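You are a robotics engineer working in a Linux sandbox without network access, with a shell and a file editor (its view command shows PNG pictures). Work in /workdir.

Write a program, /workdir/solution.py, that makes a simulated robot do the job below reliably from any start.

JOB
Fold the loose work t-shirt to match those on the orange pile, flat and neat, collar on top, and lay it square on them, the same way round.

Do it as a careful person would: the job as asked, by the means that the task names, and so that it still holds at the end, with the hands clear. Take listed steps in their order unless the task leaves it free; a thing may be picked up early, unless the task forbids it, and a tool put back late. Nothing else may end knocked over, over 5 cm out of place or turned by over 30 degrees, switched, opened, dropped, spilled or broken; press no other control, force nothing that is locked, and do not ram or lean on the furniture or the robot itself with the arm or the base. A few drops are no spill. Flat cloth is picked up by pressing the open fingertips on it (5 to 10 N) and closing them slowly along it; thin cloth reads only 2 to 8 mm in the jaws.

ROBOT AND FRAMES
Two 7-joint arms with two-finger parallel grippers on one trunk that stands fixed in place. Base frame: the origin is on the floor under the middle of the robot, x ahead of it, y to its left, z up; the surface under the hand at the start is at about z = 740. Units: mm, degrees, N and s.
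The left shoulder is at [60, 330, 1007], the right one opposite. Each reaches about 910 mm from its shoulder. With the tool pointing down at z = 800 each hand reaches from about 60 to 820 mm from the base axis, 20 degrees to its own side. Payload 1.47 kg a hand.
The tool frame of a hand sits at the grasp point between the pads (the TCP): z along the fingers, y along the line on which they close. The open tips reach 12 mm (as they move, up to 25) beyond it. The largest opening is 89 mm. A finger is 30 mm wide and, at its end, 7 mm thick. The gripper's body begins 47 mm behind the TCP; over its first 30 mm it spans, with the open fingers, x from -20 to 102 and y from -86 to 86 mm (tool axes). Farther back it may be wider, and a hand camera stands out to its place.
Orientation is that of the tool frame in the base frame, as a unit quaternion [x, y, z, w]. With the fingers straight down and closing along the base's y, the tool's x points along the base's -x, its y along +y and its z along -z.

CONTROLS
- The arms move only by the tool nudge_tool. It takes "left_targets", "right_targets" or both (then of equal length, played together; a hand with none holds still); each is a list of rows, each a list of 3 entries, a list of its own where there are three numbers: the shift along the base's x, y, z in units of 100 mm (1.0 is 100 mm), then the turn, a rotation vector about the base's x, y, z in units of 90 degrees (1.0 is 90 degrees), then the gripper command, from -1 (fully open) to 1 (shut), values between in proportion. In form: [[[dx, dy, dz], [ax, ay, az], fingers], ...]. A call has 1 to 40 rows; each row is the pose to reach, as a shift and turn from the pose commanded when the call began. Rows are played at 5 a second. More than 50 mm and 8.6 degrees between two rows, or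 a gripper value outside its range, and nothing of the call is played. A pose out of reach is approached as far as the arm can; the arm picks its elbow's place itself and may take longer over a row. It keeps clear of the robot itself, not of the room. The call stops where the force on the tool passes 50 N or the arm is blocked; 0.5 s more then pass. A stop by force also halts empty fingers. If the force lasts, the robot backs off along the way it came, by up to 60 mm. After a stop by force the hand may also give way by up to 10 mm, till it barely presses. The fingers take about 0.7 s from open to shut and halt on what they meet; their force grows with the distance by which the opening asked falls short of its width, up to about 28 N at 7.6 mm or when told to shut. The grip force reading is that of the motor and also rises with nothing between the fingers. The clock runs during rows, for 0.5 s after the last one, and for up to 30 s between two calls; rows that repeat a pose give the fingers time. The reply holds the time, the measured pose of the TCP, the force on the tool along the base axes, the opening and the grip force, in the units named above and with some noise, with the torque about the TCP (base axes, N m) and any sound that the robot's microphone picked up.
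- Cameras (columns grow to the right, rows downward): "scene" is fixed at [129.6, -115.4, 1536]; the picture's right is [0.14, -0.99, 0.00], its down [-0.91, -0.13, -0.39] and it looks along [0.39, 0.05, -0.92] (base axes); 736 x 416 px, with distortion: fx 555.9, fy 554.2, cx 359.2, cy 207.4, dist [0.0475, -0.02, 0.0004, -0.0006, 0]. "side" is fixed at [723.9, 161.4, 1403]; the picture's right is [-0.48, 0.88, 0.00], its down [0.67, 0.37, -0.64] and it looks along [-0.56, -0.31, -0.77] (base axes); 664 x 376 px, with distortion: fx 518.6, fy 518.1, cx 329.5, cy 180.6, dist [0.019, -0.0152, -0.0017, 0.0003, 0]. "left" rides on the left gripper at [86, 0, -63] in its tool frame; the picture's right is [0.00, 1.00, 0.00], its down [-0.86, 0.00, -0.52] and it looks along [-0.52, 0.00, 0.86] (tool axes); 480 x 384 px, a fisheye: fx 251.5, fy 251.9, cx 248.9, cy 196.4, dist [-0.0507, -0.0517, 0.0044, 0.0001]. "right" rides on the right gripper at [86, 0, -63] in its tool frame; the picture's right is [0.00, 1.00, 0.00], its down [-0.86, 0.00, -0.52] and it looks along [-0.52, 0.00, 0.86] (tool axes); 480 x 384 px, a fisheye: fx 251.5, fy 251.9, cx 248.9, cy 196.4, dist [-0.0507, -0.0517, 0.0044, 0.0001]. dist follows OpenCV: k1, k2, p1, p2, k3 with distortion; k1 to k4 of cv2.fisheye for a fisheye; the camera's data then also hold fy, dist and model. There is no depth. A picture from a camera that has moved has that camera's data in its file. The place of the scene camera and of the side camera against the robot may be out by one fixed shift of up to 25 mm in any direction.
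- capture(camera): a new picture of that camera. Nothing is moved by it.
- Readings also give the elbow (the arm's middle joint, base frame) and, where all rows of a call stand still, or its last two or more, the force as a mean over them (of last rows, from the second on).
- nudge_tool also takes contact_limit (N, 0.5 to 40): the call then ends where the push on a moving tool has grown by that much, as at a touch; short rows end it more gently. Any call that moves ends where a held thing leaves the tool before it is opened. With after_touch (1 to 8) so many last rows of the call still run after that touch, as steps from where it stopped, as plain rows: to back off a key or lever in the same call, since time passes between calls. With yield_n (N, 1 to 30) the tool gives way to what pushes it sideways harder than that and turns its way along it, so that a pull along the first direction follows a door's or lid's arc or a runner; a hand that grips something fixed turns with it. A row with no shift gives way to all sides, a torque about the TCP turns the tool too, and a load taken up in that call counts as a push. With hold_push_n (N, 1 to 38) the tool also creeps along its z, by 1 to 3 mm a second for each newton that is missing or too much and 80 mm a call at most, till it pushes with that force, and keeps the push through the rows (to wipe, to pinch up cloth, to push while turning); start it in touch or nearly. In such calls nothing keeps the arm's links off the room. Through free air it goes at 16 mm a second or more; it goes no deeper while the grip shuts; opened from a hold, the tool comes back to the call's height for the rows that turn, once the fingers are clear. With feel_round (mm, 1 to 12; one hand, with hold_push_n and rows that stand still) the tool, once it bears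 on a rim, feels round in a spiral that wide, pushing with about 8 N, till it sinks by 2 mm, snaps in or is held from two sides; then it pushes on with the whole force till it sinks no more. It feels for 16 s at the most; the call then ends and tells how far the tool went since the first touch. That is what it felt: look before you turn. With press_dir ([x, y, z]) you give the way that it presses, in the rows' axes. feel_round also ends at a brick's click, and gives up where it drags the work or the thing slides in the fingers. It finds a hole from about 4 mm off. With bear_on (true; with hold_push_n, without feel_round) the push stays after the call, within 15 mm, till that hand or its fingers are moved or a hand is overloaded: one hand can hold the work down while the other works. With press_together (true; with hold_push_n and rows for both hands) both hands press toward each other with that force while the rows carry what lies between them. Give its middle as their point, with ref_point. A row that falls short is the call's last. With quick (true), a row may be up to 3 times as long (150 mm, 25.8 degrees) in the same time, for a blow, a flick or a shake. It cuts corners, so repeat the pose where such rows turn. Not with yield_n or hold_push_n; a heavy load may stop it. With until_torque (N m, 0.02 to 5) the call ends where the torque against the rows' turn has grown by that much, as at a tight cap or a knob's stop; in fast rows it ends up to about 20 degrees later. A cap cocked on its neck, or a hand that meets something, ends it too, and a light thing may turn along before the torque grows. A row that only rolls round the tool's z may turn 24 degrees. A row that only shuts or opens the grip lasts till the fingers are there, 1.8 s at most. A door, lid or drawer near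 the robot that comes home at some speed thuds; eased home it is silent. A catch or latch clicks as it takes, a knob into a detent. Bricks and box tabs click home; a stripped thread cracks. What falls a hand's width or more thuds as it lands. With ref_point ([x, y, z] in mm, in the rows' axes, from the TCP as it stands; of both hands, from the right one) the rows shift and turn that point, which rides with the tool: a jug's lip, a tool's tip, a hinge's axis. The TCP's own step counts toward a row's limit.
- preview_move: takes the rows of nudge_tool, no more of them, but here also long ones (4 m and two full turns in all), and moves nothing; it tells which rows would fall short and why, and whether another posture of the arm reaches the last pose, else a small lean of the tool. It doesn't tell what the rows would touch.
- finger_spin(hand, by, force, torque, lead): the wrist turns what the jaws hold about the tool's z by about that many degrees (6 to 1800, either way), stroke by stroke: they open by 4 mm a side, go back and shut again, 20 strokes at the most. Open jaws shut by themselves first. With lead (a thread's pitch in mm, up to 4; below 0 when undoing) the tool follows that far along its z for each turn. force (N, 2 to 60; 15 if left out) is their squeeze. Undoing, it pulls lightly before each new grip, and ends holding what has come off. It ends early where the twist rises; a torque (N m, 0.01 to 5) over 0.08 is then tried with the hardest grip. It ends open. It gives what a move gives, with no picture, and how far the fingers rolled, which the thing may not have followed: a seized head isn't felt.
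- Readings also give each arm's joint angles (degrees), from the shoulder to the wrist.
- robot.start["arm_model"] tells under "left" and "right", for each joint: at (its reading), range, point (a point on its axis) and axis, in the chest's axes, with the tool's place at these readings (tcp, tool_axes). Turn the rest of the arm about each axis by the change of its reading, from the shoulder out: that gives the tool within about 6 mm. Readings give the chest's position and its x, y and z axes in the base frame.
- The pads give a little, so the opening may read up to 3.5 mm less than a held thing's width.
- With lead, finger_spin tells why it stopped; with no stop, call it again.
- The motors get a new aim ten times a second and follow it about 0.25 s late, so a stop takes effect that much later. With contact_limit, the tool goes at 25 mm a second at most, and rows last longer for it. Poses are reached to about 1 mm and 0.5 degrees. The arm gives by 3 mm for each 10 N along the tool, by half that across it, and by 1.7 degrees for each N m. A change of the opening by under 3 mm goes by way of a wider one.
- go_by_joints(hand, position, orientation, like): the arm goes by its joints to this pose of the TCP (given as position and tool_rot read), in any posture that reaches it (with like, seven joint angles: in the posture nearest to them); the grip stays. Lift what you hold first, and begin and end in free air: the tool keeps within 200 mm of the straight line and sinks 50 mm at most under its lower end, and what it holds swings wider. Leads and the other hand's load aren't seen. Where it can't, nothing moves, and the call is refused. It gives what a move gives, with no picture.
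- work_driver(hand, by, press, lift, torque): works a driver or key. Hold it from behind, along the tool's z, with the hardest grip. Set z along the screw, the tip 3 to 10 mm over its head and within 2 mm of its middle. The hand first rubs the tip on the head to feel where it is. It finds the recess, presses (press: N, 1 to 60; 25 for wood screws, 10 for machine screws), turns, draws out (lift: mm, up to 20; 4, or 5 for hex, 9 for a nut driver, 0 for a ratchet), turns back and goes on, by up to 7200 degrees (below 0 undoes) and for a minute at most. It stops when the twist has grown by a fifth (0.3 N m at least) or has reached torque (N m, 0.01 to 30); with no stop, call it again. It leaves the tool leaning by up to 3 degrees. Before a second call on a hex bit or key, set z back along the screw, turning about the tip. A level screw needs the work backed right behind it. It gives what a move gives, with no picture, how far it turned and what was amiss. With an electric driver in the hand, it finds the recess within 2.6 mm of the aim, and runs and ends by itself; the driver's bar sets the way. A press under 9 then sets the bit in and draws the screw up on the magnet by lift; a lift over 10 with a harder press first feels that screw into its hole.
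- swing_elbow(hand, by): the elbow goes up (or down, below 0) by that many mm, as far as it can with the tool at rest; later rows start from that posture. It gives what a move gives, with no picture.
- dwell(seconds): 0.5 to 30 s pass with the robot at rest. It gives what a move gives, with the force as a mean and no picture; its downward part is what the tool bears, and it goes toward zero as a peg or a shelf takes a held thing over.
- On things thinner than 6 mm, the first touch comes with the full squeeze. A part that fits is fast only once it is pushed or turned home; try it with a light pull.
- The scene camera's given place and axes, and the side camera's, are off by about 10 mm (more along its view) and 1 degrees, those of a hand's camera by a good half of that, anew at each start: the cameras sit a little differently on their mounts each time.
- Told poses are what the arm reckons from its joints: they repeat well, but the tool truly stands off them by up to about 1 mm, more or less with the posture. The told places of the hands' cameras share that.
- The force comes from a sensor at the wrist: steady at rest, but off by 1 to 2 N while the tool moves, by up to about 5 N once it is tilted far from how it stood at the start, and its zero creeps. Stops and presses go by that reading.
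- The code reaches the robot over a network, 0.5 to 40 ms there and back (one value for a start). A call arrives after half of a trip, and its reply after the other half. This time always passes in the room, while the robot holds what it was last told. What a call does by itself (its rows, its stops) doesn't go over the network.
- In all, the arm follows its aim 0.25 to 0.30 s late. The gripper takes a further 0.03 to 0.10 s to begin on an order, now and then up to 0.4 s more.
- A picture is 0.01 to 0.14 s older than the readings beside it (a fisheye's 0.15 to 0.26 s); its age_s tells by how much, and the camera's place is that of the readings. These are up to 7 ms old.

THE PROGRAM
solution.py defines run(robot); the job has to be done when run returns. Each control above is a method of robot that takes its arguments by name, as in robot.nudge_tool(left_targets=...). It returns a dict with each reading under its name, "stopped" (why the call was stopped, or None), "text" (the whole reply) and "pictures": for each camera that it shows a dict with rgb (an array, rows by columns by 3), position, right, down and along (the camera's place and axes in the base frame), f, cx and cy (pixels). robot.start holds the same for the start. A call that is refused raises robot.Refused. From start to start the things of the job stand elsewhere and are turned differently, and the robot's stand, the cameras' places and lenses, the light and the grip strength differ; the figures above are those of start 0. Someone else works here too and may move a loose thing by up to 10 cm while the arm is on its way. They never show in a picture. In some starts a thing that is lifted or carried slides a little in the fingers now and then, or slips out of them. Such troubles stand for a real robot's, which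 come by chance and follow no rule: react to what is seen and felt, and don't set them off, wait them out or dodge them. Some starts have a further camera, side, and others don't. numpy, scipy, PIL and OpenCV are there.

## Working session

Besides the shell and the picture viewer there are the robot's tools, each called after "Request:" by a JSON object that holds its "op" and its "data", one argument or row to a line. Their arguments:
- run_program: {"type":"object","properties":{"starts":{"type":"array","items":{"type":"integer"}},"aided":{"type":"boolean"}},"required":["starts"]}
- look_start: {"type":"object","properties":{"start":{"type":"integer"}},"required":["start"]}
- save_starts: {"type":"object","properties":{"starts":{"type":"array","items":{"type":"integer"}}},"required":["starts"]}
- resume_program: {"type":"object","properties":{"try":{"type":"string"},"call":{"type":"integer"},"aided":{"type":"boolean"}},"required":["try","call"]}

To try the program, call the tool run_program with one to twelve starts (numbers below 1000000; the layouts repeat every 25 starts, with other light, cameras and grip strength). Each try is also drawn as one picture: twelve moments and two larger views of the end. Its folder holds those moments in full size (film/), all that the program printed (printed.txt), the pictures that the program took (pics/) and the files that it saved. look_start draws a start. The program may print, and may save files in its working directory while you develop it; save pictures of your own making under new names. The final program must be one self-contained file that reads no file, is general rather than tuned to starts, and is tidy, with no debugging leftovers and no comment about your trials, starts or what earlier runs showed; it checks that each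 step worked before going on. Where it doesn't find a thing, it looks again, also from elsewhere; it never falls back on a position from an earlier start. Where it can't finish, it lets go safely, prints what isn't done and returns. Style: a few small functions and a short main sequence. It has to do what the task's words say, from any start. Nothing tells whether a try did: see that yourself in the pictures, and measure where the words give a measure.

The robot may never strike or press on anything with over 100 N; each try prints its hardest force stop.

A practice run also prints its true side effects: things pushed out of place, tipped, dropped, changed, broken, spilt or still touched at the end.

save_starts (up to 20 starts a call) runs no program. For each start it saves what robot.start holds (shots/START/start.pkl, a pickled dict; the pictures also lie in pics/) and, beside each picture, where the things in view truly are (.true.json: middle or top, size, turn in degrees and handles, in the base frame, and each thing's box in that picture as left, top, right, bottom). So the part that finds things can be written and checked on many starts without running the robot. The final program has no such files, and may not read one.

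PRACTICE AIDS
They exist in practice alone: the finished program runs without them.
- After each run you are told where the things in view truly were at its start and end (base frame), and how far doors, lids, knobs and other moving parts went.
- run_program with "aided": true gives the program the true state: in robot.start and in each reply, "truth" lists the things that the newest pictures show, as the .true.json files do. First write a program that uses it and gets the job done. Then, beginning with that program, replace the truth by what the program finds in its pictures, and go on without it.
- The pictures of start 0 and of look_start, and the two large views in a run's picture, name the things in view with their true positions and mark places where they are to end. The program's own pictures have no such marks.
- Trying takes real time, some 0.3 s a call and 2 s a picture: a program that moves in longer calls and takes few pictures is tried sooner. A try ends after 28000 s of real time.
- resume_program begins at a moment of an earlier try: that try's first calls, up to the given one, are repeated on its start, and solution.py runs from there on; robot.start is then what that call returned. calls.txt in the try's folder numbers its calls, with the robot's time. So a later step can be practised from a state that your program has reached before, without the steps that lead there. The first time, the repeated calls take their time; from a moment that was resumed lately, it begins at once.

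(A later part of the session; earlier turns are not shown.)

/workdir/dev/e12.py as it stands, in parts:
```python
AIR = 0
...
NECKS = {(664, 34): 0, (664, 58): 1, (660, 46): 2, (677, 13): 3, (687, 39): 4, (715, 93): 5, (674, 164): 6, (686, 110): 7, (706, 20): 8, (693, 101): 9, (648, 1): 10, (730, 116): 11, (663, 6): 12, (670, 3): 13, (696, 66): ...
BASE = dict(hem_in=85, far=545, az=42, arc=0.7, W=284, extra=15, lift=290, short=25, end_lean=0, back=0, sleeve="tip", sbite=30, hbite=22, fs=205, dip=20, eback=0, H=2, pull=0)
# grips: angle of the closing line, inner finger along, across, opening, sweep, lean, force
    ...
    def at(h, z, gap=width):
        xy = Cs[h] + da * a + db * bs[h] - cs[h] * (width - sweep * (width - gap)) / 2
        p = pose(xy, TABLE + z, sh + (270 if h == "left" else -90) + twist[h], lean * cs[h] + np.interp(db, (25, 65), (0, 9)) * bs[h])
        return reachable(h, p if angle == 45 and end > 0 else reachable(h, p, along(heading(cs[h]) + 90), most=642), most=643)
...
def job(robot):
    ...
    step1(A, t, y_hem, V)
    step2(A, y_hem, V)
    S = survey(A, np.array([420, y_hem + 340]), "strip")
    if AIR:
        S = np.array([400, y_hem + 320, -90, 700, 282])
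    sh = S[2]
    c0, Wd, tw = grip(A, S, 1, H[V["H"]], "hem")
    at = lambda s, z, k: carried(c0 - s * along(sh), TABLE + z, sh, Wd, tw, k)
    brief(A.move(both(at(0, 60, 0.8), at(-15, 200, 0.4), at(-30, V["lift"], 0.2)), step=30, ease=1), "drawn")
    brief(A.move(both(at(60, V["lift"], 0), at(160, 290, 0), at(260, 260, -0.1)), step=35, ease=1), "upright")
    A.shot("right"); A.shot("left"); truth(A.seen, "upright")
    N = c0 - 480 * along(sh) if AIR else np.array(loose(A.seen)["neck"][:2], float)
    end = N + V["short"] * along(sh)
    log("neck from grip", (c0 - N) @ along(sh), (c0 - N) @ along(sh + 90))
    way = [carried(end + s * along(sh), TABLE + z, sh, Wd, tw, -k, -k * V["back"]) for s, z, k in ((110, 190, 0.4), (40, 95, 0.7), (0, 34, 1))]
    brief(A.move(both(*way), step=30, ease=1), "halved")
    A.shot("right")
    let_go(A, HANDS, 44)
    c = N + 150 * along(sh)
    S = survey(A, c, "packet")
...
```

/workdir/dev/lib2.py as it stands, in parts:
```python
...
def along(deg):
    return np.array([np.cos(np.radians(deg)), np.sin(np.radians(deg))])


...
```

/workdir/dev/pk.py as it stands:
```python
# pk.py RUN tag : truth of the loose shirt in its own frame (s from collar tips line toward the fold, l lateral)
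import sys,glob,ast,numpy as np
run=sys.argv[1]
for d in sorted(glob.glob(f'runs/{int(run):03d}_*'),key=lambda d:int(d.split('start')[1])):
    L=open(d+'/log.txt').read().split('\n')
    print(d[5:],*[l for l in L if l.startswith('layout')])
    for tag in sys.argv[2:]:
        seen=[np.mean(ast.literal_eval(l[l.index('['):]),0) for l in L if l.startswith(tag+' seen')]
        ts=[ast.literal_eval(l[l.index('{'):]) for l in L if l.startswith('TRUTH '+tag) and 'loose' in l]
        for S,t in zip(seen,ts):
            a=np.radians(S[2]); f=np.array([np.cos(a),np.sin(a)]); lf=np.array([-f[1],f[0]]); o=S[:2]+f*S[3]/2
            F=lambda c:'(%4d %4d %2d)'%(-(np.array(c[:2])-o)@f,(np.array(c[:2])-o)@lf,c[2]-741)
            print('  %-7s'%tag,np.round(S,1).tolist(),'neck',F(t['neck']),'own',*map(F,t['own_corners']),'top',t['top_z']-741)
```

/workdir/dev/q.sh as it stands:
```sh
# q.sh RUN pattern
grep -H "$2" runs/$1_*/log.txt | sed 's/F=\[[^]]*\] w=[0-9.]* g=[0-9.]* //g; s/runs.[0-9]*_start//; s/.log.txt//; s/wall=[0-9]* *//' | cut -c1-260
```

Request:
{"op": "run_program", "data": {
  "starts": [2,4,5,8,19,3],
  "aided": true
}}

```text
start 2: the program ran to its end; ended at 169 s after 103 calls; force stops 0; side effects: none; picture: runs/025_start2/film.png
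truly, at the start (base frame, mm): loose work t-shirt middle [451.0, 65.0, 744.0], its own corners (two of the hem, then the upper outer ends) [[474.0, 378.0, 747.0], [637.0, -88.0, 746.0], [526.0, -315.0, 741.0], [531.0, 409.0, 741.0]], the middle of its top edge [660.0, 46.0, 742.0], 64% lying open
truly, at the end (base frame, mm): loose work t-shirt middle [451.0, 65.0, 744.0], its own corners (two of the hem, then the upper outer ends) [[474.0, 378.0, 747.0], [637.0, -88.0, 746.0], [526.0, -315.0, 741.0], [531.0, 409.0, 741.0]], the middle of its top edge [660.0, 46.0, 742.0], 64% lying open; folded orange t-shirt middle [461.0, -570.0, 789.0], turned -99.0 degrees; folded orange t-shirt middle [469.0, -584.0, 769.0], turned -98.0 degrees; folded orange t-shirt middle [475.0, -576.0, 749.0], turned -101.0 degrees

start 4: the program ran to its end; ended at 173 s after 103 calls; force stops 0; side effects: none; picture: runs/025_start4/film.png
truly, at the start (base frame, mm): loose work t-shirt middle [478.0, 41.0, 744.0], its own corners (two of the hem, then the upper outer ends) [[474.0, 355.0, 747.0], [676.0, -96.0, 746.0], [584.0, -332.0, 741.0], [529.0, 390.0, 741.0]], the middle of its top edge [687.0, 39.0, 742.0], 64% lying open
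truly, at the end (base frame, mm): loose work t-shirt middle [478.0, 41.0, 744.0], its own corners (two of the hem, then the upper outer ends) [[474.0, 355.0, 747.0], [676.0, -96.0, 746.0], [584.0, -332.0, 741.0], [529.0, 390.0, 741.0]], the middle of its top edge [687.0, 39.0, 742.0], 64% lying open; folded orange t-shirt middle [460.0, -599.0, 789.0], turned -96.0 degrees; folded orange t-shirt middle [469.0, -611.0, 769.0], turned -95.0 degrees; folded orange t-shirt middle [475.0, -608.0, 749.0], turned -98.0 degrees

start 5: the program ran to its end; ended at 175 s after 110 calls; force stops 0; side effects: none; picture: runs/025_start5/film.png
truly, at the start (base frame, mm): loose work t-shirt middle [509.0, 132.0, 744.0], its own corners (two of the hem, then the upper outer ends) [[560.0, 442.0, 747.0], [680.0, -38.0, 746.0], [548.0, -254.0, 741.0], [620.0, 467.0, 741.0]], the middle of its top edge [715.0, 93.0, 742.0], 64% lying open
truly, at the end (base frame, mm): loose work t-shirt middle [509.0, 132.0, 744.0], its own corners (two of the hem, then the upper outer ends) [[560.0, 442.0, 747.0], [680.0, -38.0, 746.0], [548.0, -254.0, 741.0], [620.0, 467.0, 741.0]], the middle of its top edge [715.0, 93.0, 742.0], 64% lying open; folded orange t-shirt middle [548.0, -547.0, 789.0], turned -86.0 degrees; folded orange t-shirt middle [557.0, -546.0, 769.0], turned -85.0 degrees; folded orange t-shirt middle [563.0, -543.0, 749.0], turned -87.0 degrees

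start 8: the program ran to its end; ended at 166 s after 103 calls; force stops 0; side effects: none; picture: runs/025_start8/film.png
truly, at the start (base frame, mm): loose work t-shirt middle [496.0, 30.0, 744.0], its own corners (two of the hem, then the upper outer ends) [[505.0, 343.0, 747.0], [689.0, -115.0, 746.0], [588.0, -347.0, 741.0], [561.0, 376.0, 741.0]], the middle of its top edge [706.0, 20.0, 742.0], 64% lying open; folded orange t-shirt middle [456.0, -574.0, 789.0], turned -83.0 degrees; folded orange t-shirt middle [465.0, -573.0, 769.0], turned -82.0 degrees; folded orange t-shirt middle [470.0, -565.0, 749.0], turned -84.0 degrees
truly, at the end (base frame, mm): loose work t-shirt middle [496.0, 30.0, 744.0], its own corners (two of the hem, then the upper outer ends) [[505.0, 343.0, 747.0], [689.0, -115.0, 746.0], [588.0, -347.0, 741.0], [561.0, 376.0, 741.0]], the middle of its top edge [706.0, 20.0, 742.0], 64% lying open; folded orange t-shirt middle [456.0, -574.0, 789.0], turned -83.0 degrees; folded orange t-shirt middle [465.0, -573.0, 769.0], turned -82.0 degrees; folded orange t-shirt middle [470.0, -565.0, 749.0], turned -84.0 degrees

start 19: the program ran to its end; ended at 169 s after 103 calls; force stops 0; side effects: none; picture: runs/025_start19/film.png
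truly, at the start (base frame, mm): loose work t-shirt middle [486.0, 44.0, 744.0], its own corners (two of the hem, then the upper outer ends) [[508.0, 357.0, 746.0], [672.0, -109.0, 746.0], [562.0, -336.0, 741.0], [565.0, 388.0, 741.0]], the middle of its top edge [695.0, 25.0, 742.0], 64% lying open
truly, at the end (base frame, mm): loose work t-shirt middle [486.0, 44.0, 744.0], its own corners (two of the hem, then the upper outer ends) [[508.0, 357.0, 746.0], [672.0, -109.0, 746.0], [562.0, -336.0, 741.0], [565.0, 388.0, 741.0]], the middle of its top edge [695.0, 25.0, 742.0], 64% lying open; folded orange t-shirt middle [551.0, -582.0, 789.0], turned -78.0 degrees; folded orange t-shirt middle [559.0, -586.0, 769.0], turned -77.0 degrees; folded orange t-shirt middle [564.0, -576.0, 749.0], turned -80.0 degrees

start 3: the program ran to its end; ended at 169 s after 103 calls; force stops 0; side effects: none; picture: runs/025_start3/film.png
truly, at the start (base frame, mm): loose work t-shirt middle [468.0, 4.0, 744.0], its own corners (two of the hem, then the upper outer ends) [[448.0, 318.0, 747.0], [672.0, -122.0, 746.0], [593.0, -362.0, 741.0], [501.0, 356.0, 741.0]], the middle of its top edge [677.0, 13.0, 742.0], 64% lying open
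truly, at the end (base frame, mm): loose work t-shirt middle [468.0, 4.0, 744.0], its own corners (two of the hem, then the upper outer ends) [[448.0, 318.0, 747.0], [672.0, -122.0, 746.0], [593.0, -362.0, 741.0], [501.0, 356.0, 741.0]], the middle of its top edge [677.0, 13.0, 742.0], 64% lying open; folded orange t-shirt middle [402.0, -623.0, 789.0], turned -87.0 degrees; folded orange t-shirt middle [412.0, -623.0, 769.0], turned -86.0 degrees; folded orange t-shirt middle [417.0, -620.0, 749.0], turned -89.0 degrees
```

```bash
cd /workdir; grep -A1 -H "TROUBLE\|Error\|Refused" runs/025_*/log.txt | cut -c1-250;  bash dev/q.sh 025 "^by\|^over pile\|^landed"
```

```text
runs/025_start2/log.txt:TROUBLE: None ['left hand out of reach, approached as far as the arm can: row 24 (row 24: the arm is stretched; short by 7.0 mm and 2.0 degrees)']
runs/025_start2/log.txt-over pile t=138.6 wall=156  | l p=[659, -320, 1210] F=[0.5, 0.3, -0.7] w=47.9 g=0.0 q=[52, 67, -27, 24, -3, 8, 148] | r p=[643, -498, 1230] F=[0.4, -0.2, 0.0] w=47.5 g=0.1 q=[-12, 4, -10, 82, 20, 62, -108]
--
runs/025_start5/log.txt:TROUBLE: None ['left hand out of reach, approached as far as the arm can: row 28 (row 28: the arm is stretched; short by 8.0 mm and 2.0 degrees)']
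runs/025_start5/log.txt-over pile t=147.2 wall=163  | l p=[710, -269, 1210] F=[0.6, 0.7, 2.1] w=46.0 g=0.0 q=[50, 69, -40, 23, -5, 6, 167] | r p=[732, -449, 1230] F=[0.3, -0.2, 0.4] w=46.4 g=0.0 q=[-21, 26, 8, 53, 18, 71, -111]
19:by 178.45331860296255 300 fold [ 400. -115.]
19:over pile t=139.3 | l p=[674, -270, 1212] q=[67, 55, -50, 52, -7, 2, 176] | r p=[719, -454, 1229] q=[-20, 27, 2, 51, 25, 77, -121]
19:landed t=143.8 | l p=[332, -355, 887] q=[91, 56, -33, 57, 9, 60, 172] | r p=[368, -530, 889] q=[-32, -16, -11, 149, 28, 45, -164]
2:by 176.66375679741236 395 fold [ 400. -113.]
2:over pile t=138.6 | l p=[659, -320, 1210] q=[52, 67, -27, 24, -3, 8, 148] | r p=[643, -498, 1230] q=[-12, 4, -10, 82, 20, 62, -108]
2:landed t=143.2 | l p=[344, -289, 890] q=[69, 39, -8, 76, 13, 56, 138] | r p=[318, -452, 889] q=[-21, -28, -11, 157, 6, 56, -115]
3:by 245.46148866890837 260 fold [ 400. -115.]
3:over pile t=141.0 | l p=[549, -256, 1223] q=[63, 33, -12, 53, -26, 50, 157] | r p=[565, -476, 1229] q=[7, -12, -26, 98, 15, 63, -117]
3:landed t=145.3 | l p=[225, -278, 890] q=[72, 30, 3, 90, 0, 53, 168] | r p=[236, -494, 889] q=[-19, -43, -28, 162, -15, 62, -125]
4:by 214.34107479455338 395 fold [ 400. -113.]
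4:over pile t=143.3 | l p=[675, -301, 1210] q=[56, 65, -44, 34, -4, -2, 163] | r p=[663, -501, 1229] q=[-14, 9, -8, 77, 20, 63, -110]
4:landed t=148.1 | l p=[334, -273, 890] q=[75, 37, -14, 80, 16, 57, 139] | r p=[314, -464, 890] q=[-25, -28, -8, 156, 5, 55, -119]
5:by 166.37363669643787 355 fold [ 400. -115.]
5:over pile t=147.2 | l p=[710, -269, 1210] q=[50, 69, -40, 23, -5, 6, 167] | r p=[732, -449, 1230] q=[-21, 26, 8, 53, 18, 71, -111]
5:landed t=151.8 | l p=[364, -310, 888] q=[93, 46, -35, 78, 12, 46, 157] | r p=[375, -475, 887] q=[-31, -23, -3, 157, 30, 41, -150]
8:by 184.3982024419335 245 fold [ 400. -115.]
8:over pile t=138.2 | l p=[606, -278, 1220] q=[62, 40, -20, 52, -23, 31, 164] | r p=[633, -450, 1229] q=[-8, 3, -14, 83, 28, 69, -122]
8:landed t=142.6 | l p=[267, -328, 890] q=[72, 40, -1, 76, 3, 54, 167] | r p=[286, -492, 890] q=[-23, -28, -18, 154, -1, 59, -135]
```

```bash
cd /workdir; python - <<'E'
s=open('dev/e12.py').read()
s=s.replace("lift=290","lift=240")
s=s.replace('at(0, 60, 0.8), at(-15, 200, 0.4), at(-30, V["lift"], 0.2)','at(0, 60, 0.8), at(-10, 160, 0.4), at(-20, V["lift"], 0.2)')
s=s.replace('at(60, V["lift"], 0), at(160, 290, 0), at(260, 260, -0.1)','at(80, V["lift"] + 25, 0), at(200, 290, 0), at(310, 260, -0.1)')
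s=s.replace("N = c0 - 480 * along(sh) if AIR","N = c0 - 535 * along(sh) if AIR")
open('dev/e12.py','w').write(s)
E
cat dev/lib2.py dev/see.py dev/e12.py > solution.py; python -m py_compile solution.py
```

```text
(no output)
```

Request:
{"op": "run_program", "data": {
  "starts": [0,1,2,3,4,5,6,7,8,9,19,24],
  "aided": true
}}

```text
start 0: the program ran to its end; ended at 211 s after 111 calls; force stops 0; side effects: none; picture: runs/026_start0/film.png
truly, at the start (base frame, mm): loose work t-shirt middle [455.0, 51.0, 744.0], its own corners (two of the hem, then the upper outer ends) [[474.0, 364.0, 747.0], [642.0, -100.0, 746.0], [534.0, -328.0, 741.0], [531.0, 395.0, 741.0]], the middle of its top edge [664.0, 34.0, 742.0], 64% lying open
truly, at the end (base frame, mm): loose work t-shirt middle [397.0, -583.0, 810.0], its own corners (two of the hem, then the upper outer ends) [[554.0, -492.0, 807.0], [550.0, -657.0, 809.0], [470.0, -539.0, 816.0], [469.0, -632.0, 804.0]], the middle of its top edge [579.0, -580.0, 800.0], 29% lying open; folded orange t-shirt middle [430.0, -574.0, 789.0], turned -87.0 degrees; folded orange t-shirt middle [439.0, -571.0, 769.0], turned -85.0 degrees; folded orange t-shirt middle [442.0, -572.0, 749.0], turned -87.0 degrees

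start 1: the program ran to its end; ended at 214 s after 111 calls; force stops 0; side effects: none; picture: runs/026_start1/film.png
truly, at the start (base frame, mm): loose work t-shirt middle [454.0, 44.0, 744.0], its own corners (two of the hem, then the upper outer ends) [[427.0, 357.0, 747.0], [662.0, -78.0, 746.0], [589.0, -320.0, 741.0], [478.0, 396.0, 741.0]], the middle of its top edge [664.0, 58.0, 742.0], 64% lying open
truly, at the end (base frame, mm): loose work t-shirt middle [512.0, -587.0, 810.0], its own corners (two of the hem, then the upper outer ends) [[642.0, -466.0, 808.0], [688.0, -684.0, 803.0], [587.0, -534.0, 817.0], [594.0, -612.0, 804.0]], the middle of its top edge [690.0, -535.0, 800.0], 30% lying open; folded orange t-shirt middle [537.0, -581.0, 789.0], turned -77.0 degrees; folded orange t-shirt middle [545.0, -583.0, 769.0], turned -75.0 degrees; folded orange t-shirt middle [549.0, -581.0, 749.0], turned -77.0 degrees

start 2: the program ran to its end; ended at 205 s after 111 calls; force stops 0; side effects: none; picture: runs/026_start2/film.png
truly, at the start (base frame, mm): loose work t-shirt middle [451.0, 65.0, 744.0], its own corners (two of the hem, then the upper outer ends) [[474.0, 378.0, 747.0], [637.0, -88.0, 746.0], [526.0, -315.0, 741.0], [531.0, 409.0, 741.0]], the middle of its top edge [660.0, 46.0, 742.0], 64% lying open
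truly, at the end (base frame, mm): loose work t-shirt middle [429.0, -567.0, 813.0], its own corners (two of the hem, then the upper outer ends) [[593.0, -544.0, 803.0], [553.0, -661.0, 803.0], [501.0, -524.0, 824.0], [484.0, -652.0, 824.0]], the middle of its top edge [611.0, -604.0, 800.0], 27% lying open; folded orange t-shirt middle [460.0, -567.0, 789.0], turned -100.0 degrees; folded orange t-shirt middle [469.0, -577.0, 769.0], turned -99.0 degrees; folded orange t-shirt middle [472.0, -577.0, 749.0], turned -100.0 degrees

start 3: the program ran to its end; ended at 215 s after 111 calls; force stops 0; side effects: none; picture: runs/026_start3/film.png
truly, at the start (base frame, mm): loose work t-shirt middle [468.0, 4.0, 744.0], its own corners (two of the hem, then the upper outer ends) [[448.0, 318.0, 747.0], [672.0, -122.0, 746.0], [593.0, -362.0, 741.0], [501.0, 356.0, 741.0]], the middle of its top edge [677.0, 13.0, 742.0], 64% lying open
truly, at the end (base frame, mm): loose work t-shirt middle [376.0, -629.0, 812.0], its own corners (two of the hem, then the upper outer ends) [[520.0, -508.0, 803.0], [515.0, -721.0, 805.0], [465.0, -627.0, 821.0], [452.0, -633.0, 804.0]], the middle of its top edge [558.0, -627.0, 800.0], 30% lying open; folded orange t-shirt middle [404.0, -622.0, 789.0], turned -87.0 degrees; folded orange t-shirt middle [413.0, -619.0, 769.0], turned -86.0 degrees; folded orange t-shirt middle [417.0, -620.0, 749.0], turned -87.0 degrees

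start 4: the program ran to its end; ended at 213 s after 111 calls; force stops 0; side effects: none; picture: runs/026_start4/film.png
truly, at the start (base frame, mm): loose work t-shirt middle [478.0, 41.0, 744.0], its own corners (two of the hem, then the upper outer ends) [[474.0, 355.0, 747.0], [676.0, -96.0, 746.0], [584.0, -332.0, 741.0], [529.0, 390.0, 741.0]], the middle of its top edge [687.0, 39.0, 742.0], 64% lying open
truly, at the end (base frame, mm): loose work t-shirt middle [425.0, -592.0, 813.0], its own corners (two of the hem, then the upper outer ends) [[592.0, -513.0, 804.0], [568.0, -654.0, 803.0], [504.0, -559.0, 819.0], [481.0, -616.0, 821.0]], the middle of its top edge [604.0, -614.0, 800.0], 28% lying open; folded orange t-shirt middle [458.0, -600.0, 789.0], turned -97.0 degrees; folded orange t-shirt middle [468.0, -610.0, 769.0], turned -96.0 degrees; folded orange t-shirt middle [470.0, -612.0, 749.0], turned -97.0 degrees

start 5: the program ran to its end; ended at 219 s after 120 calls; force stops 0; side effects: none; picture: runs/026_start5/film.png
truly, at the start (base frame, mm): loose work t-shirt middle [509.0, 132.0, 744.0], its own corners (two of the hem, then the upper outer ends) [[560.0, 442.0, 747.0], [680.0, -38.0, 746.0], [548.0, -254.0, 741.0], [620.0, 467.0, 741.0]], the middle of its top edge [715.0, 93.0, 742.0], 64% lying open
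truly, at the end (base frame, mm): loose work t-shirt middle [522.0, -553.0, 811.0], its own corners (two of the hem, then the upper outer ends) [[678.0, -458.0, 804.0], [654.0, -620.0, 809.0], [589.0, -506.0, 811.0], [602.0, -603.0, 816.0]], the middle of its top edge [707.0, -542.0, 800.0], 29% lying open; folded orange t-shirt middle [548.0, -544.0, 789.0], turned -86.0 degrees; folded orange t-shirt middle [557.0, -540.0, 769.0], turned -85.0 degrees; folded orange t-shirt middle [561.0, -542.0, 749.0], turned -86.0 degrees

start 6: the program ran to its end; ended at 230 s after 120 calls; force stops 0; side effects: none; picture: runs/026_start6/film.png
truly, at the start (base frame, mm): loose work t-shirt middle [465.0, 151.0, 744.0], its own corners (two of the hem, then the upper outer ends) [[439.0, 464.0, 747.0], [671.0, 28.0, 746.0], [596.0, -213.0, 741.0], [492.0, 503.0, 741.0]], the middle of its top edge [674.0, 164.0, 742.0], 64% lying open
truly, at the end (base frame, mm): loose work t-shirt middle [477.0, -471.0, 812.0], its own corners (two of the hem, then the upper outer ends) [[648.0, -391.0, 804.0], [620.0, -547.0, 814.0], [534.0, -429.0, 810.0], [548.0, -517.0, 804.0]], the middle of its top edge [658.0, -478.0, 800.0], 28% lying open; folded orange t-shirt middle [520.0, -467.0, 789.0], turned -91.0 degrees; folded orange t-shirt middle [529.0, -469.0, 769.0], turned -90.0 degrees; folded orange t-shirt middle [534.0, -471.0, 749.0], turned -91.0 degrees

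start 7: the program ran to its end; ended at 227 s after 120 calls; force stops 0; side effects: none; picture: runs/026_start7/film.png
truly, at the start (base frame, mm): loose work t-shirt middle [483.0, 162.0, 744.0], its own corners (two of the hem, then the upper outer ends) [[555.0, 467.0, 747.0], [642.0, -19.0, 746.0], [497.0, -226.0, 741.0], [616.0, 488.0, 741.0]], the middle of its top edge [686.0, 110.0, 742.0], 63% lying open
truly, at the end (base frame, mm): loose work t-shirt middle [470.0, -497.0, 812.0], its own corners (two of the hem, then the upper outer ends) [[629.0, -412.0, 803.0], [621.0, -572.0, 800.0], [532.0, -454.0, 808.0], [518.0, -533.0, 808.0]], the middle of its top edge [650.0, -514.0, 800.0], 28% lying open; folded orange t-shirt middle [518.0, -499.0, 789.0], turned -95.0 degrees; folded orange t-shirt middle [528.0, -506.0, 769.0], turned -94.0 degrees; folded orange t-shirt middle [531.0, -508.0, 749.0], turned -95.0 degrees

start 8: the program ran to its end; ended at 216 s after 111 calls; force stops 0; side effects: none; picture: runs/026_start8/film.png
truly, at the start (base frame, mm): loose work t-shirt middle [496.0, 30.0, 744.0], its own corners (two of the hem, then the upper outer ends) [[505.0, 343.0, 747.0], [689.0, -115.0, 746.0], [588.0, -347.0, 741.0], [561.0, 376.0, 741.0]], the middle of its top edge [706.0, 20.0, 742.0], 64% lying open; folded orange t-shirt middle [456.0, -574.0, 789.0], turned -83.0 degrees; folded orange t-shirt middle [465.0, -573.0, 769.0], turned -82.0 degrees; folded orange t-shirt middle [470.0, -565.0, 749.0], turned -84.0 degrees
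truly, at the end (base frame, mm): loose work t-shirt middle [416.0, -576.0, 812.0], its own corners (two of the hem, then the upper outer ends) [[554.0, -471.0, 806.0], [579.0, -654.0, 808.0], [499.0, -546.0, 817.0], [494.0, -598.0, 817.0]], the middle of its top edge [595.0, -538.0, 800.0], 29% lying open; folded orange t-shirt middle [454.0, -572.0, 789.0], turned -84.0 degrees; folded orange t-shirt middle [463.0, -567.0, 769.0], turned -82.0 degrees; folded orange t-shirt middle [466.0, -566.0, 749.0], turned -84.0 degrees

start 9: the program ran to its end; ended at 219 s after 120 calls; force stops 0; side effects: none; picture: runs/026_start9/film.png
truly, at the start (base frame, mm): loose work t-shirt middle [484.0, 118.0, 744.0], its own corners (two of the hem, then the upper outer ends) [[503.0, 431.0, 746.0], [671.0, -33.0, 746.0], [563.0, -262.0, 741.0], [560.0, 462.0, 741.0]], the middle of its top edge [693.0, 101.0, 742.0], 64% lying open
truly, at the end (base frame, mm): loose work t-shirt middle [520.0, -489.0, 812.0], its own corners (two of the hem, then the upper outer ends) [[674.0, -406.0, 804.0], [681.0, -544.0, 800.0], [581.0, -440.0, 824.0], [589.0, -521.0, 805.0]], the middle of its top edge [699.0, -472.0, 800.0], 28% lying open; folded orange t-shirt middle [553.0, -484.0, 789.0], turned -85.0 degrees; folded orange t-shirt middle [563.0, -478.0, 769.0], turned -83.0 degrees; folded orange t-shirt middle [566.0, -480.0, 749.0], turned -85.0 degrees

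start 19: the program ran to its end; ended at 208 s after 111 calls; force stops 0; side effects: none; picture: runs/026_start19/film.png
truly, at the start (base frame, mm): loose work t-shirt middle [486.0, 44.0, 744.0], its own corners (two of the hem, then the upper outer ends) [[508.0, 357.0, 746.0], [672.0, -109.0, 746.0], [562.0, -336.0, 741.0], [565.0, 388.0, 741.0]], the middle of its top edge [695.0, 25.0, 742.0], 64% lying open
truly, at the end (base frame, mm): loose work t-shirt middle [532.0, -581.0, 812.0], its own corners (two of the hem, then the upper outer ends) [[661.0, -461.0, 804.0], [689.0, -620.0, 809.0], [606.0, -521.0, 826.0], [618.0, -610.0, 810.0]], the middle of its top edge [708.0, -519.0, 800.0], 29% lying open; folded orange t-shirt middle [553.0, -578.0, 789.0], turned -78.0 degrees; folded orange t-shirt middle [562.0, -579.0, 769.0], turned -77.0 degrees; folded orange t-shirt middle [565.0, -577.0, 749.0], turned -78.0 degrees

start 24: the program ran to its end; ended at 216 s after 111 calls; force stops 0; side effects: none; picture: runs/026_start24/film.png
truly, at the start (base frame, mm): loose work t-shirt middle [486.0, 67.0, 744.0], its own corners (two of the hem, then the upper outer ends) [[532.0, 378.0, 747.0], [659.0, -100.0, 746.0], [531.0, -318.0, 741.0], [592.0, 403.0, 741.0]], the middle of its top edge [692.0, 32.0, 742.0], 64% lying open
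truly, at the end (base frame, mm): loose work t-shirt middle [448.0, -580.0, 812.0], its own corners (two of the hem, then the upper outer ends) [[601.0, -507.0, 804.0], [598.0, -655.0, 808.0], [524.0, -537.0, 814.0], [517.0, -620.0, 807.0]], the middle of its top edge [627.0, -585.0, 800.0], 28% lying open; folded orange t-shirt middle [479.0, -577.0, 789.0], turned -92.0 degrees; folded orange t-shirt middle [490.0, -580.0, 769.0], turned -91.0 degrees; folded orange t-shirt middle [493.0, -581.0, 749.0], turned -92.0 degrees
```

```bash
cd /workdir; python dev/ov.py 26 4 1.1 812 190 770 -570 -70 right:-2; python dev/pk.py 26 strip packet | cut -c1-200; python dev/rel.py 26 placed | cut -c1-220; grep -H "TROUBLE\|Error\|Refused" runs/026_*/log.txt | cut -c1-250; grep -H "^fold pinch\|^fold corner" runs/026_*/log.txt | sed 's/q=\[[^]]*\]//g; s/runs.026_start//' | cut -c1-200
```

```text
026_start0 layout 0 {'F': (0, 38, 35, 48, 0, 9, 8)}
  strip   [410.6, 106.7, -91.0, 699.8, 275.0, -0.1] neck ( 678    6  1) own (   8   43 12) (  18  -36 17) ( 549   71  4) ( 535  -56 26) top 26.0
  packet  [406.5, 157.8, -92.9, 356.5, 286.4, -2.0] neck ( 333   -1  1) own ( 338   55  5) ( 331  -45  3) ( 207   66  4) ( 192  -62 17) top 45.0
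026_start1 layout 1 {'F': (0, 38, 48, 48, 0, 9, 8), 'H': 3}
  strip   [413.2, 102.6, -92.6, 700.8, 272.8, -0.2] neck ( 683    0  1) own (  19   35 16) (  16  -38  9) ( 553   68  4) ( 553  -64 21) top 29.0
  packet  [430.0, 149.8, -90.5, 357.2, 277.4, 2.6] neck ( 338    3  1) own ( 337   56  6) ( 333  -56  3) ( 209   69  4) ( 206  -63 12) top 48.0
026_start2 layout 2 {'F': (0, 38, 62, 48, 0, 9, 8), 'H': 4, 'fs': 185, 'dip': 5}
  strip   [408.2, 105.4, -90.9, 716.0, 276.2, 1.3] neck ( 688   12  1) own (  17   39 12) (  26  -47  9) ( 557   75  9) ( 545  -74 25) top 30.0
  packet  [406.4, 157.6, -88.1, 367.6, 274.2, 3.0] neck ( 342   15  1) own ( 331   83  6) ( 348  -39  5) ( 211   73  7) ( 205  -78 17) top 54.0
026_start3 layout 3 {'F': (0, 36, 35, 46, 1, 9, 8), 'H': 3, 'fs': 185, 'dip': 5}
  strip   [413.9, 95.4, -91.9, 701.4, 279.5, 0.9] neck ( 684   -2  1) own (  12   74 12) (  24  -38  6) ( 550   66  4) ( 538  -62 26) top 31.0
  packet  [420.0, 153.5, -90.6, 366.0, 281.5, 3.9] neck ( 346    2  1) own ( 335   86  5) ( 334  -68  7) ( 212   68  4) ( 203  -60 19) top 53.0
026_start4 layout 4 {'F': (0, 36, 48, 46, 1, 9, 8), 'H': 4}
  strip   [403.7, 97.2, -91.8, 687.4, 273.4, -0.8] neck ( 667   11  1) own (  16   65  8) (  20  -24 20) ( 548   66 15) ( 537  -15 14) top 43.0
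  packet  [404.9, 154.4, -89.8, 350.8, 278.9, 0.4] neck ( 331   10  1) own ( 343   64 16) ( 337  -19  4) ( 213   64  9) ( 202  -17 11) top 59.0
026_start5 layout 5 {'F': (0, 36, 62, 46, 1, 9, 8), 'eback': 20}
  strip   [412.2, 96.8, -91.9, 701.1, 270.8, 0.7] neck ( 680   10  1) own (  12   49 20) (  27  -35 12) ( 550   75  4) ( 547  -77 26) top 30.0
  packet  [423.4, 152.0, -92.2, 358.7, 285.7, 0.4] neck ( 338    1  1) own ( 337   59  6) ( 323  -37 11) ( 210   66  4) ( 206  -87 15) top 39.0
026_start6 layout 6 {'F': (0, 48, 35, 58, 0.3, 8, 8), 'H': 4, 'eback': 20}
  strip   [416.0, 95.1, -91.4, 680.0, 273.6, 0.3] neck ( 672    3  1) own (   0   63 13) (   6  -44 12) ( 542   69  4) ( 533  -54 18) top 26.0
  packet  [413.6, 149.8, -92.6, 345.7, 274.6, 1.4] neck ( 331    5  1) own ( 338   66  5) ( 335  -50 14) ( 202   68  4) ( 197  -57 10) top 47.0
026_start7 layout 7 {'F': (0, 48, 48, 58, 0.3, 8, 8), 'fs': 185, 'dip': 5}
  strip   [412.1, 102.0, -91.4, 708.7, 277.2, 0.1] neck ( 684    6  1) own (  15   55 13) (  20  -42  8) ( 557   73  4) ( 547  -53 27) top 35.0
  packet  [419.1, 151.4, -92.2, 355.5, 291.2, -1.8] neck ( 333    0  1) own ( 344   89  3) ( 339  -37  4) ( 205   65  4) ( 197  -62 20) top 42.0
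026_start8 layout 8 {'F': (0, 48, 62, 58, 0.3, 8, 8), 'H': 3}
  strip   [413.2, 96.4, -90.6, 689.8, 273.6, 0.8] neck ( 675    4  1) own (   1   60 11) (  16  -44 20) ( 542   72  4) ( 525  -59 29) top 30.0
  packet  [423.0, 143.4, -89.9, 355.5, 279.4, 4.2] neck ( 337    5  1) own ( 342   91  5) ( 317  -62  6) ( 204   71  4) ( 192  -63 21) top 51.0
026_start9 layout 9 {'F': (0, 38, 48, 48, 0, 9, 8), 'eback': 25, 'fs': 185, 'dip': 5}
  strip   [411.6, 100.4, -91.4, 701.3, 272.8, -0.2] neck ( 684    4  1) own (  15   53 15) (  21  -35 10) ( 554   72  4) ( 543  -58 23) top 26.0
  packet  [419.4, 155.2, -89.2, 351.4, 278.4, 1.2] neck ( 333    6  1) own ( 343   53  4) ( 331  -55  3) ( 202   70  4) ( 200  -64 18) top 37.0
026_start19 layout 19 {'F': (0, 38, 55, 48, 0, 9, 8), 'H': 3, 'eback': 25, 'W': 276}
  strip   [415.8, 101.3, -90.6, 683.4, 268.6, 2.2] neck ( 673    7  1) own (   4   58 10) (  11  -50  8) ( 541   73  7) ( 530  -62 21) top 27.0
  packet  [426.5, 151.8, -89.3, 354.8, 273.4, 0.6] neck ( 339    5  1) own ( 338   95  4) ( 329  -53  4) ( 209   70  6) ( 196  -65 14) top 52.0
026_start24 layout 24 {'F': (0, 38, 42, 48, 0, 9, 8), 'H': 4, 'W': 276}
  strip   [406.0, 101.8, -92.4, 692.2, 263.4, 0.3] neck ( 679    7  1) own (  11   35 11) (  15  -36  9) ( 549   76  4) ( 550  -41 21) top 46.0
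  packet  [407.0, 153.0, -92.3, 353.2, 266.2, -1.6] neck ( 336    6  1) own ( 343   47  4) ( 334  -32  3) ( 207   73  4) ( 210  -47 13) top 46.0
026_start0 layout 0 {'F': (0, 38, 35, 48, 0, 9, 8)}
  placed   neck ( 149  -11   1) own ( 128   77   9) ( 116  -87  10) (  42   35  17) (  36  -56   5) | corners (-176  136  13) (-189 -137  17) ( 121 -153  -3) ( 148  124  18) top 37.0
026_start1 layout 1 {'F': (0, 38, 48, 48, 0, 9, 8), 'H': 3}
  placed   neck ( 158    8   1) own ( 128   87   9) ( 121 -135   4) (  58   33  18) (  47  -43   5) | corners (-184  127  17) (-181 -131  20) ( 144 -140   9) ( 145  145   9) top 39.0
026_start2 layout 2 {'F': (0, 38, 62, 48, 0, 9, 8), 'H': 4, 'fs': 185, 'dip': 5}
  placed   neck ( 156   -7   1) own ( 126   48   4) ( 107  -74   4) (  32   51  25) (  38  -77  25) | corners (-176 -129  26) ( 171  -87   1) ( 158  118   8) (-173  131  21) top 42.0
026_start3 layout 3 {'F': (0, 36, 35, 46, 1, 9, 8), 'H': 3, 'fs': 185, 'dip': 5}
  placed   neck ( 153  -10   1) own ( 121  108   4) ( 106 -102   7) (  60   -6  22) (  47  -12   5) | corners (-181  132  28) (-179 -143  14) ( 127 -154  -5) ( 147  137  17) top 44.0
026_start4 layout 4 {'F': (0, 36, 48, 46, 1, 9, 8), 'H': 4}
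  placed   neck ( 146    5   1) own ( 122  104   5) ( 115  -38   4) (  41   48  21) (  25  -11  22) | corners (-184 -130  18) ( 122 -136   8) ( 133  133  14) (-184  128  21) top 44.0
026_start5 layout 5 {'F': (0, 36, 62, 46, 1, 9, 8), 'eback': 20}
  placed   neck ( 160   -6   1) own ( 135   78   5) ( 101  -82  10) (  44   37  12) (  50  -61  17) | corners (-176  124  20) (-184 -133  26) ( 139 -143   3) ( 151  130   7) top 44.0
026_start6 layout 6 {'F': (0, 48, 35, 58, 0.3, 8, 8), 'H': 4, 'eback': 20}
  placed   neck ( 138   -7   1) own ( 126   79   5) ( 102  -77  15) (  13   39  11) (  29  -47   6) | corners (-195 -140  22) ( 121 -131   7) ( 136  129  17) (-189  135  28) top 48.0
026_start7 layout 7 {'F': (0, 48, 48, 58, 0.3, 8, 8), 'fs': 185, 'dip': 5}
  placed   neck ( 132   -4   1) own ( 104   95   4) ( 107  -64   1) (  10   45   9) (   3  -33   9) | corners (-194 -136  28) ( 116 -127   4) ( 120  128  16) (-201  117  31) top 43.0
026_start8 layout 8 {'F': (0, 48, 62, 58, 0.3, 8, 8), 'H': 3}
  placed   neck ( 145   20   1) own ( 110   91   8) ( 115  -93   9) (  48   22  18) (  36  -28  18) | corners (-189  132  21) (-187 -136  26) ( 133 -126   1) ( 128  144   7) top 44.0
026_start9 layout 9 {'F': (0, 38, 48, 48, 0, 9, 8), 'eback': 25, 'fs': 185, 'dip': 5}
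  placed   neck ( 146    1   1) own ( 128   70   5) ( 122  -68   1) (  31   43  25) (  33  -37   6) | corners (-186  125  26) (-183 -136  32) ( 131 -135   9) ( 138  137  13) top 41.0
026_start19 layout 19 {'F': (0, 38, 55, 48, 0, 9, 8), 'H': 3, 'eback': 25, 'W': 276}
  placed   neck ( 163   26   1) own ( 130   94   5) ( 123  -68  10) (  63   45  27) (  56  -43  11) | corners (-182  127  18) (-166 -129  28) ( 158 -121   4) ( 148  149   3) top 41.0
026_start24 layout 24 {'F': (0, 38, 42, 48, 0, 9, 8), 'H': 4, 'W': 276}
  placed   neck ( 149   -1   1) own ( 121   75   5) ( 121  -71   9) (  44   43  15) (  39  -39   8) | corners (-188 -129  26) ( 123 -147   3) ( 145  123   8) (-186  123  27) top 41.0
runs/026_start19/log.txt:TROUBLE: stopped in row 7 (left hand): the held thing left the tool; the commanded pose is now the measured one []
0/log.txt:fold corner left [532. -19.] moved [-8.  8.]
0/log.txt:fold corner right [258.   4.] moved [ 4. 17.]
0/log.txt:fold pinch t=170.3 wall=1348  | l p=[510, -8, 773] F=[0.9, 0.5, 8.5] w=8.5 g=20.8  | r p=[292, 16, 774] F=[-0.1, 1.6, 8.2] w=8.9 g=27.8 
1/log.txt:fold corner left [574. -12.] moved [ 7. 18.]
1/log.txt:fold corner right [294. -26.] moved [4. 2.]
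1/log.txt:fold pinch t=173.9 wall=1410  | l p=[524, -3, 773] F=[0.2, 1.0, 9.8] w=8.8 g=26.0  | r p=[337, -14, 771] F=[0.7, -0.6, 9.1] w=7.5 g=24.7 
19/log.txt:fold corner left [560. -10.] moved [-5. 14.]
19/log.txt:fold corner right [294. -24.] moved [3. 3.]
19/log.txt:fold pinch t=166.7 wall=1284 stopped in row 7 (left hand): the held thing left the tool; the commanded pose is now the measured one | l p=[516, -1, 772] F=[-0.3, -0.3, 2.8] w=28.6 g=0.8  | 
2/log.txt:fold corner left [545. -12.] moved [-5.  9.]
2/log.txt:fold corner right [285.  -5.] moved [10. 26.]
2/log.txt:fold pinch t=165.0 wall=1322  | l p=[490, -7, 774] F=[-2.3, 1.5, 9.9] w=8.2 g=28.2  | r p=[336, 10, 773] F=[2.0, 1.9, 8.8] w=8.2 g=22.0 
24/log.txt:fold corner left [534. -15.] moved [ 2. 14.]
24/log.txt:fold corner right [263.  -5.] moved [-4. 13.]
24/log.txt:fold pinch t=173.6 wall=1300  | l p=[494, -3, 774] F=[-0.4, 1.4, 9.1] w=8.7 g=27.8  | r p=[310, 5, 773] F=[-0.6, -0.6, 9.5] w=9.2 g=28.0 
3/log.txt:fold corner left [566. -22.] moved [6. 9.]
3/log.txt:fold corner right [286. -16.] moved [ 8. 13.]
3/log.txt:fold pinch t=174.2 wall=1216  | l p=[527, 7, 773] F=[-0.5, -2.2, 10.6] w=8.4 g=26.2  | r p=[314, 17, 772] F=[-0.1, -2.3, 9.7] w=8.1 g=26.9 
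4/log.txt:fold corner left [542.  -6.] moved [-3. 14.]
4/log.txt:fold corner right [278.  -0.] moved [12. 21.]
4/log.txt:fold pinch t=172.1 wall=1127  | l p=[501, 23, 773] F=[-0.5, -2.3, 9.6] w=8.0 g=25.9  | r p=[314, 33, 772] F=[0.9, -1.9, 9.0] w=8.4 g=27.7 
5/log.txt:fold corner left [546. -23.] moved [-13.  10.]
5/log.txt:fold corner right [263.  -7.] moved [-11.  15.]
5/log.txt:fold pinch t=180.0 wall=1298  | l p=[504, 7, 773] F=[-1.2, -1.9, 9.3] w=8.8 g=22.2  | r p=[336, 23, 772] F=[1.1, -1.7, 9.7] w=9.2 g=21.9 
6/log.txt:fold corner left [545. -23.] moved [2. 6.]
6/log.txt:fold corner right [263.   1.] moved [-5. 18.]
6/log.txt:fold pinch t=190.4 wall=1615  | l p=[512, 0, 773] F=[-0.1, -0.9, 8.7] w=8.5 g=28.3  | r p=[307, 26, 773] F=[0.0, -0.6, 10.3] w=11.1 g=26.4 
7/log.txt:fold corner left [545. -15.] moved [-13.  17.]
7/log.txt:fold corner right [271.  -7.] moved [ 4. 14.]
7/log.txt:fold pinch t=189.2 wall=1681  | l p=[514, 8, 772] F=[-1.8, -1.2, 8.2] w=8.8 g=27.9  | r p=[316, 17, 772] F=[0.4, -1.0, 9.7] w=9.7 g=27.6 
8/log.txt:fold corner left [558. -22.] moved [-5. 12.]
8/log.txt:fold corner right [276. -30.] moved [-7.  5.]
8/log.txt:fold pinch t=175.9 wall=1233  | l p=[507, 0, 772] F=[-0.9, -1.3, 8.4] w=9.2 g=26.0  | r p=[344, -4, 773] F=[0.6, -0.4, 8.8] w=8.0 g=19.5 
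9/log.txt:fold corner left [561.  -6.] moved [-0. 13.]
9/log.txt:fold corner right [288. -10.] moved [ 6. 12.]
9/log.txt:fold pinch t=179.0 wall=1475  | l p=[518, 2, 774] F=[0.2, -0.2, 10.1] w=8.2 g=27.1  | r p=[329, 2, 772] F=[0.0, -1.0, 9.6] w=9.6 g=26.6 
```

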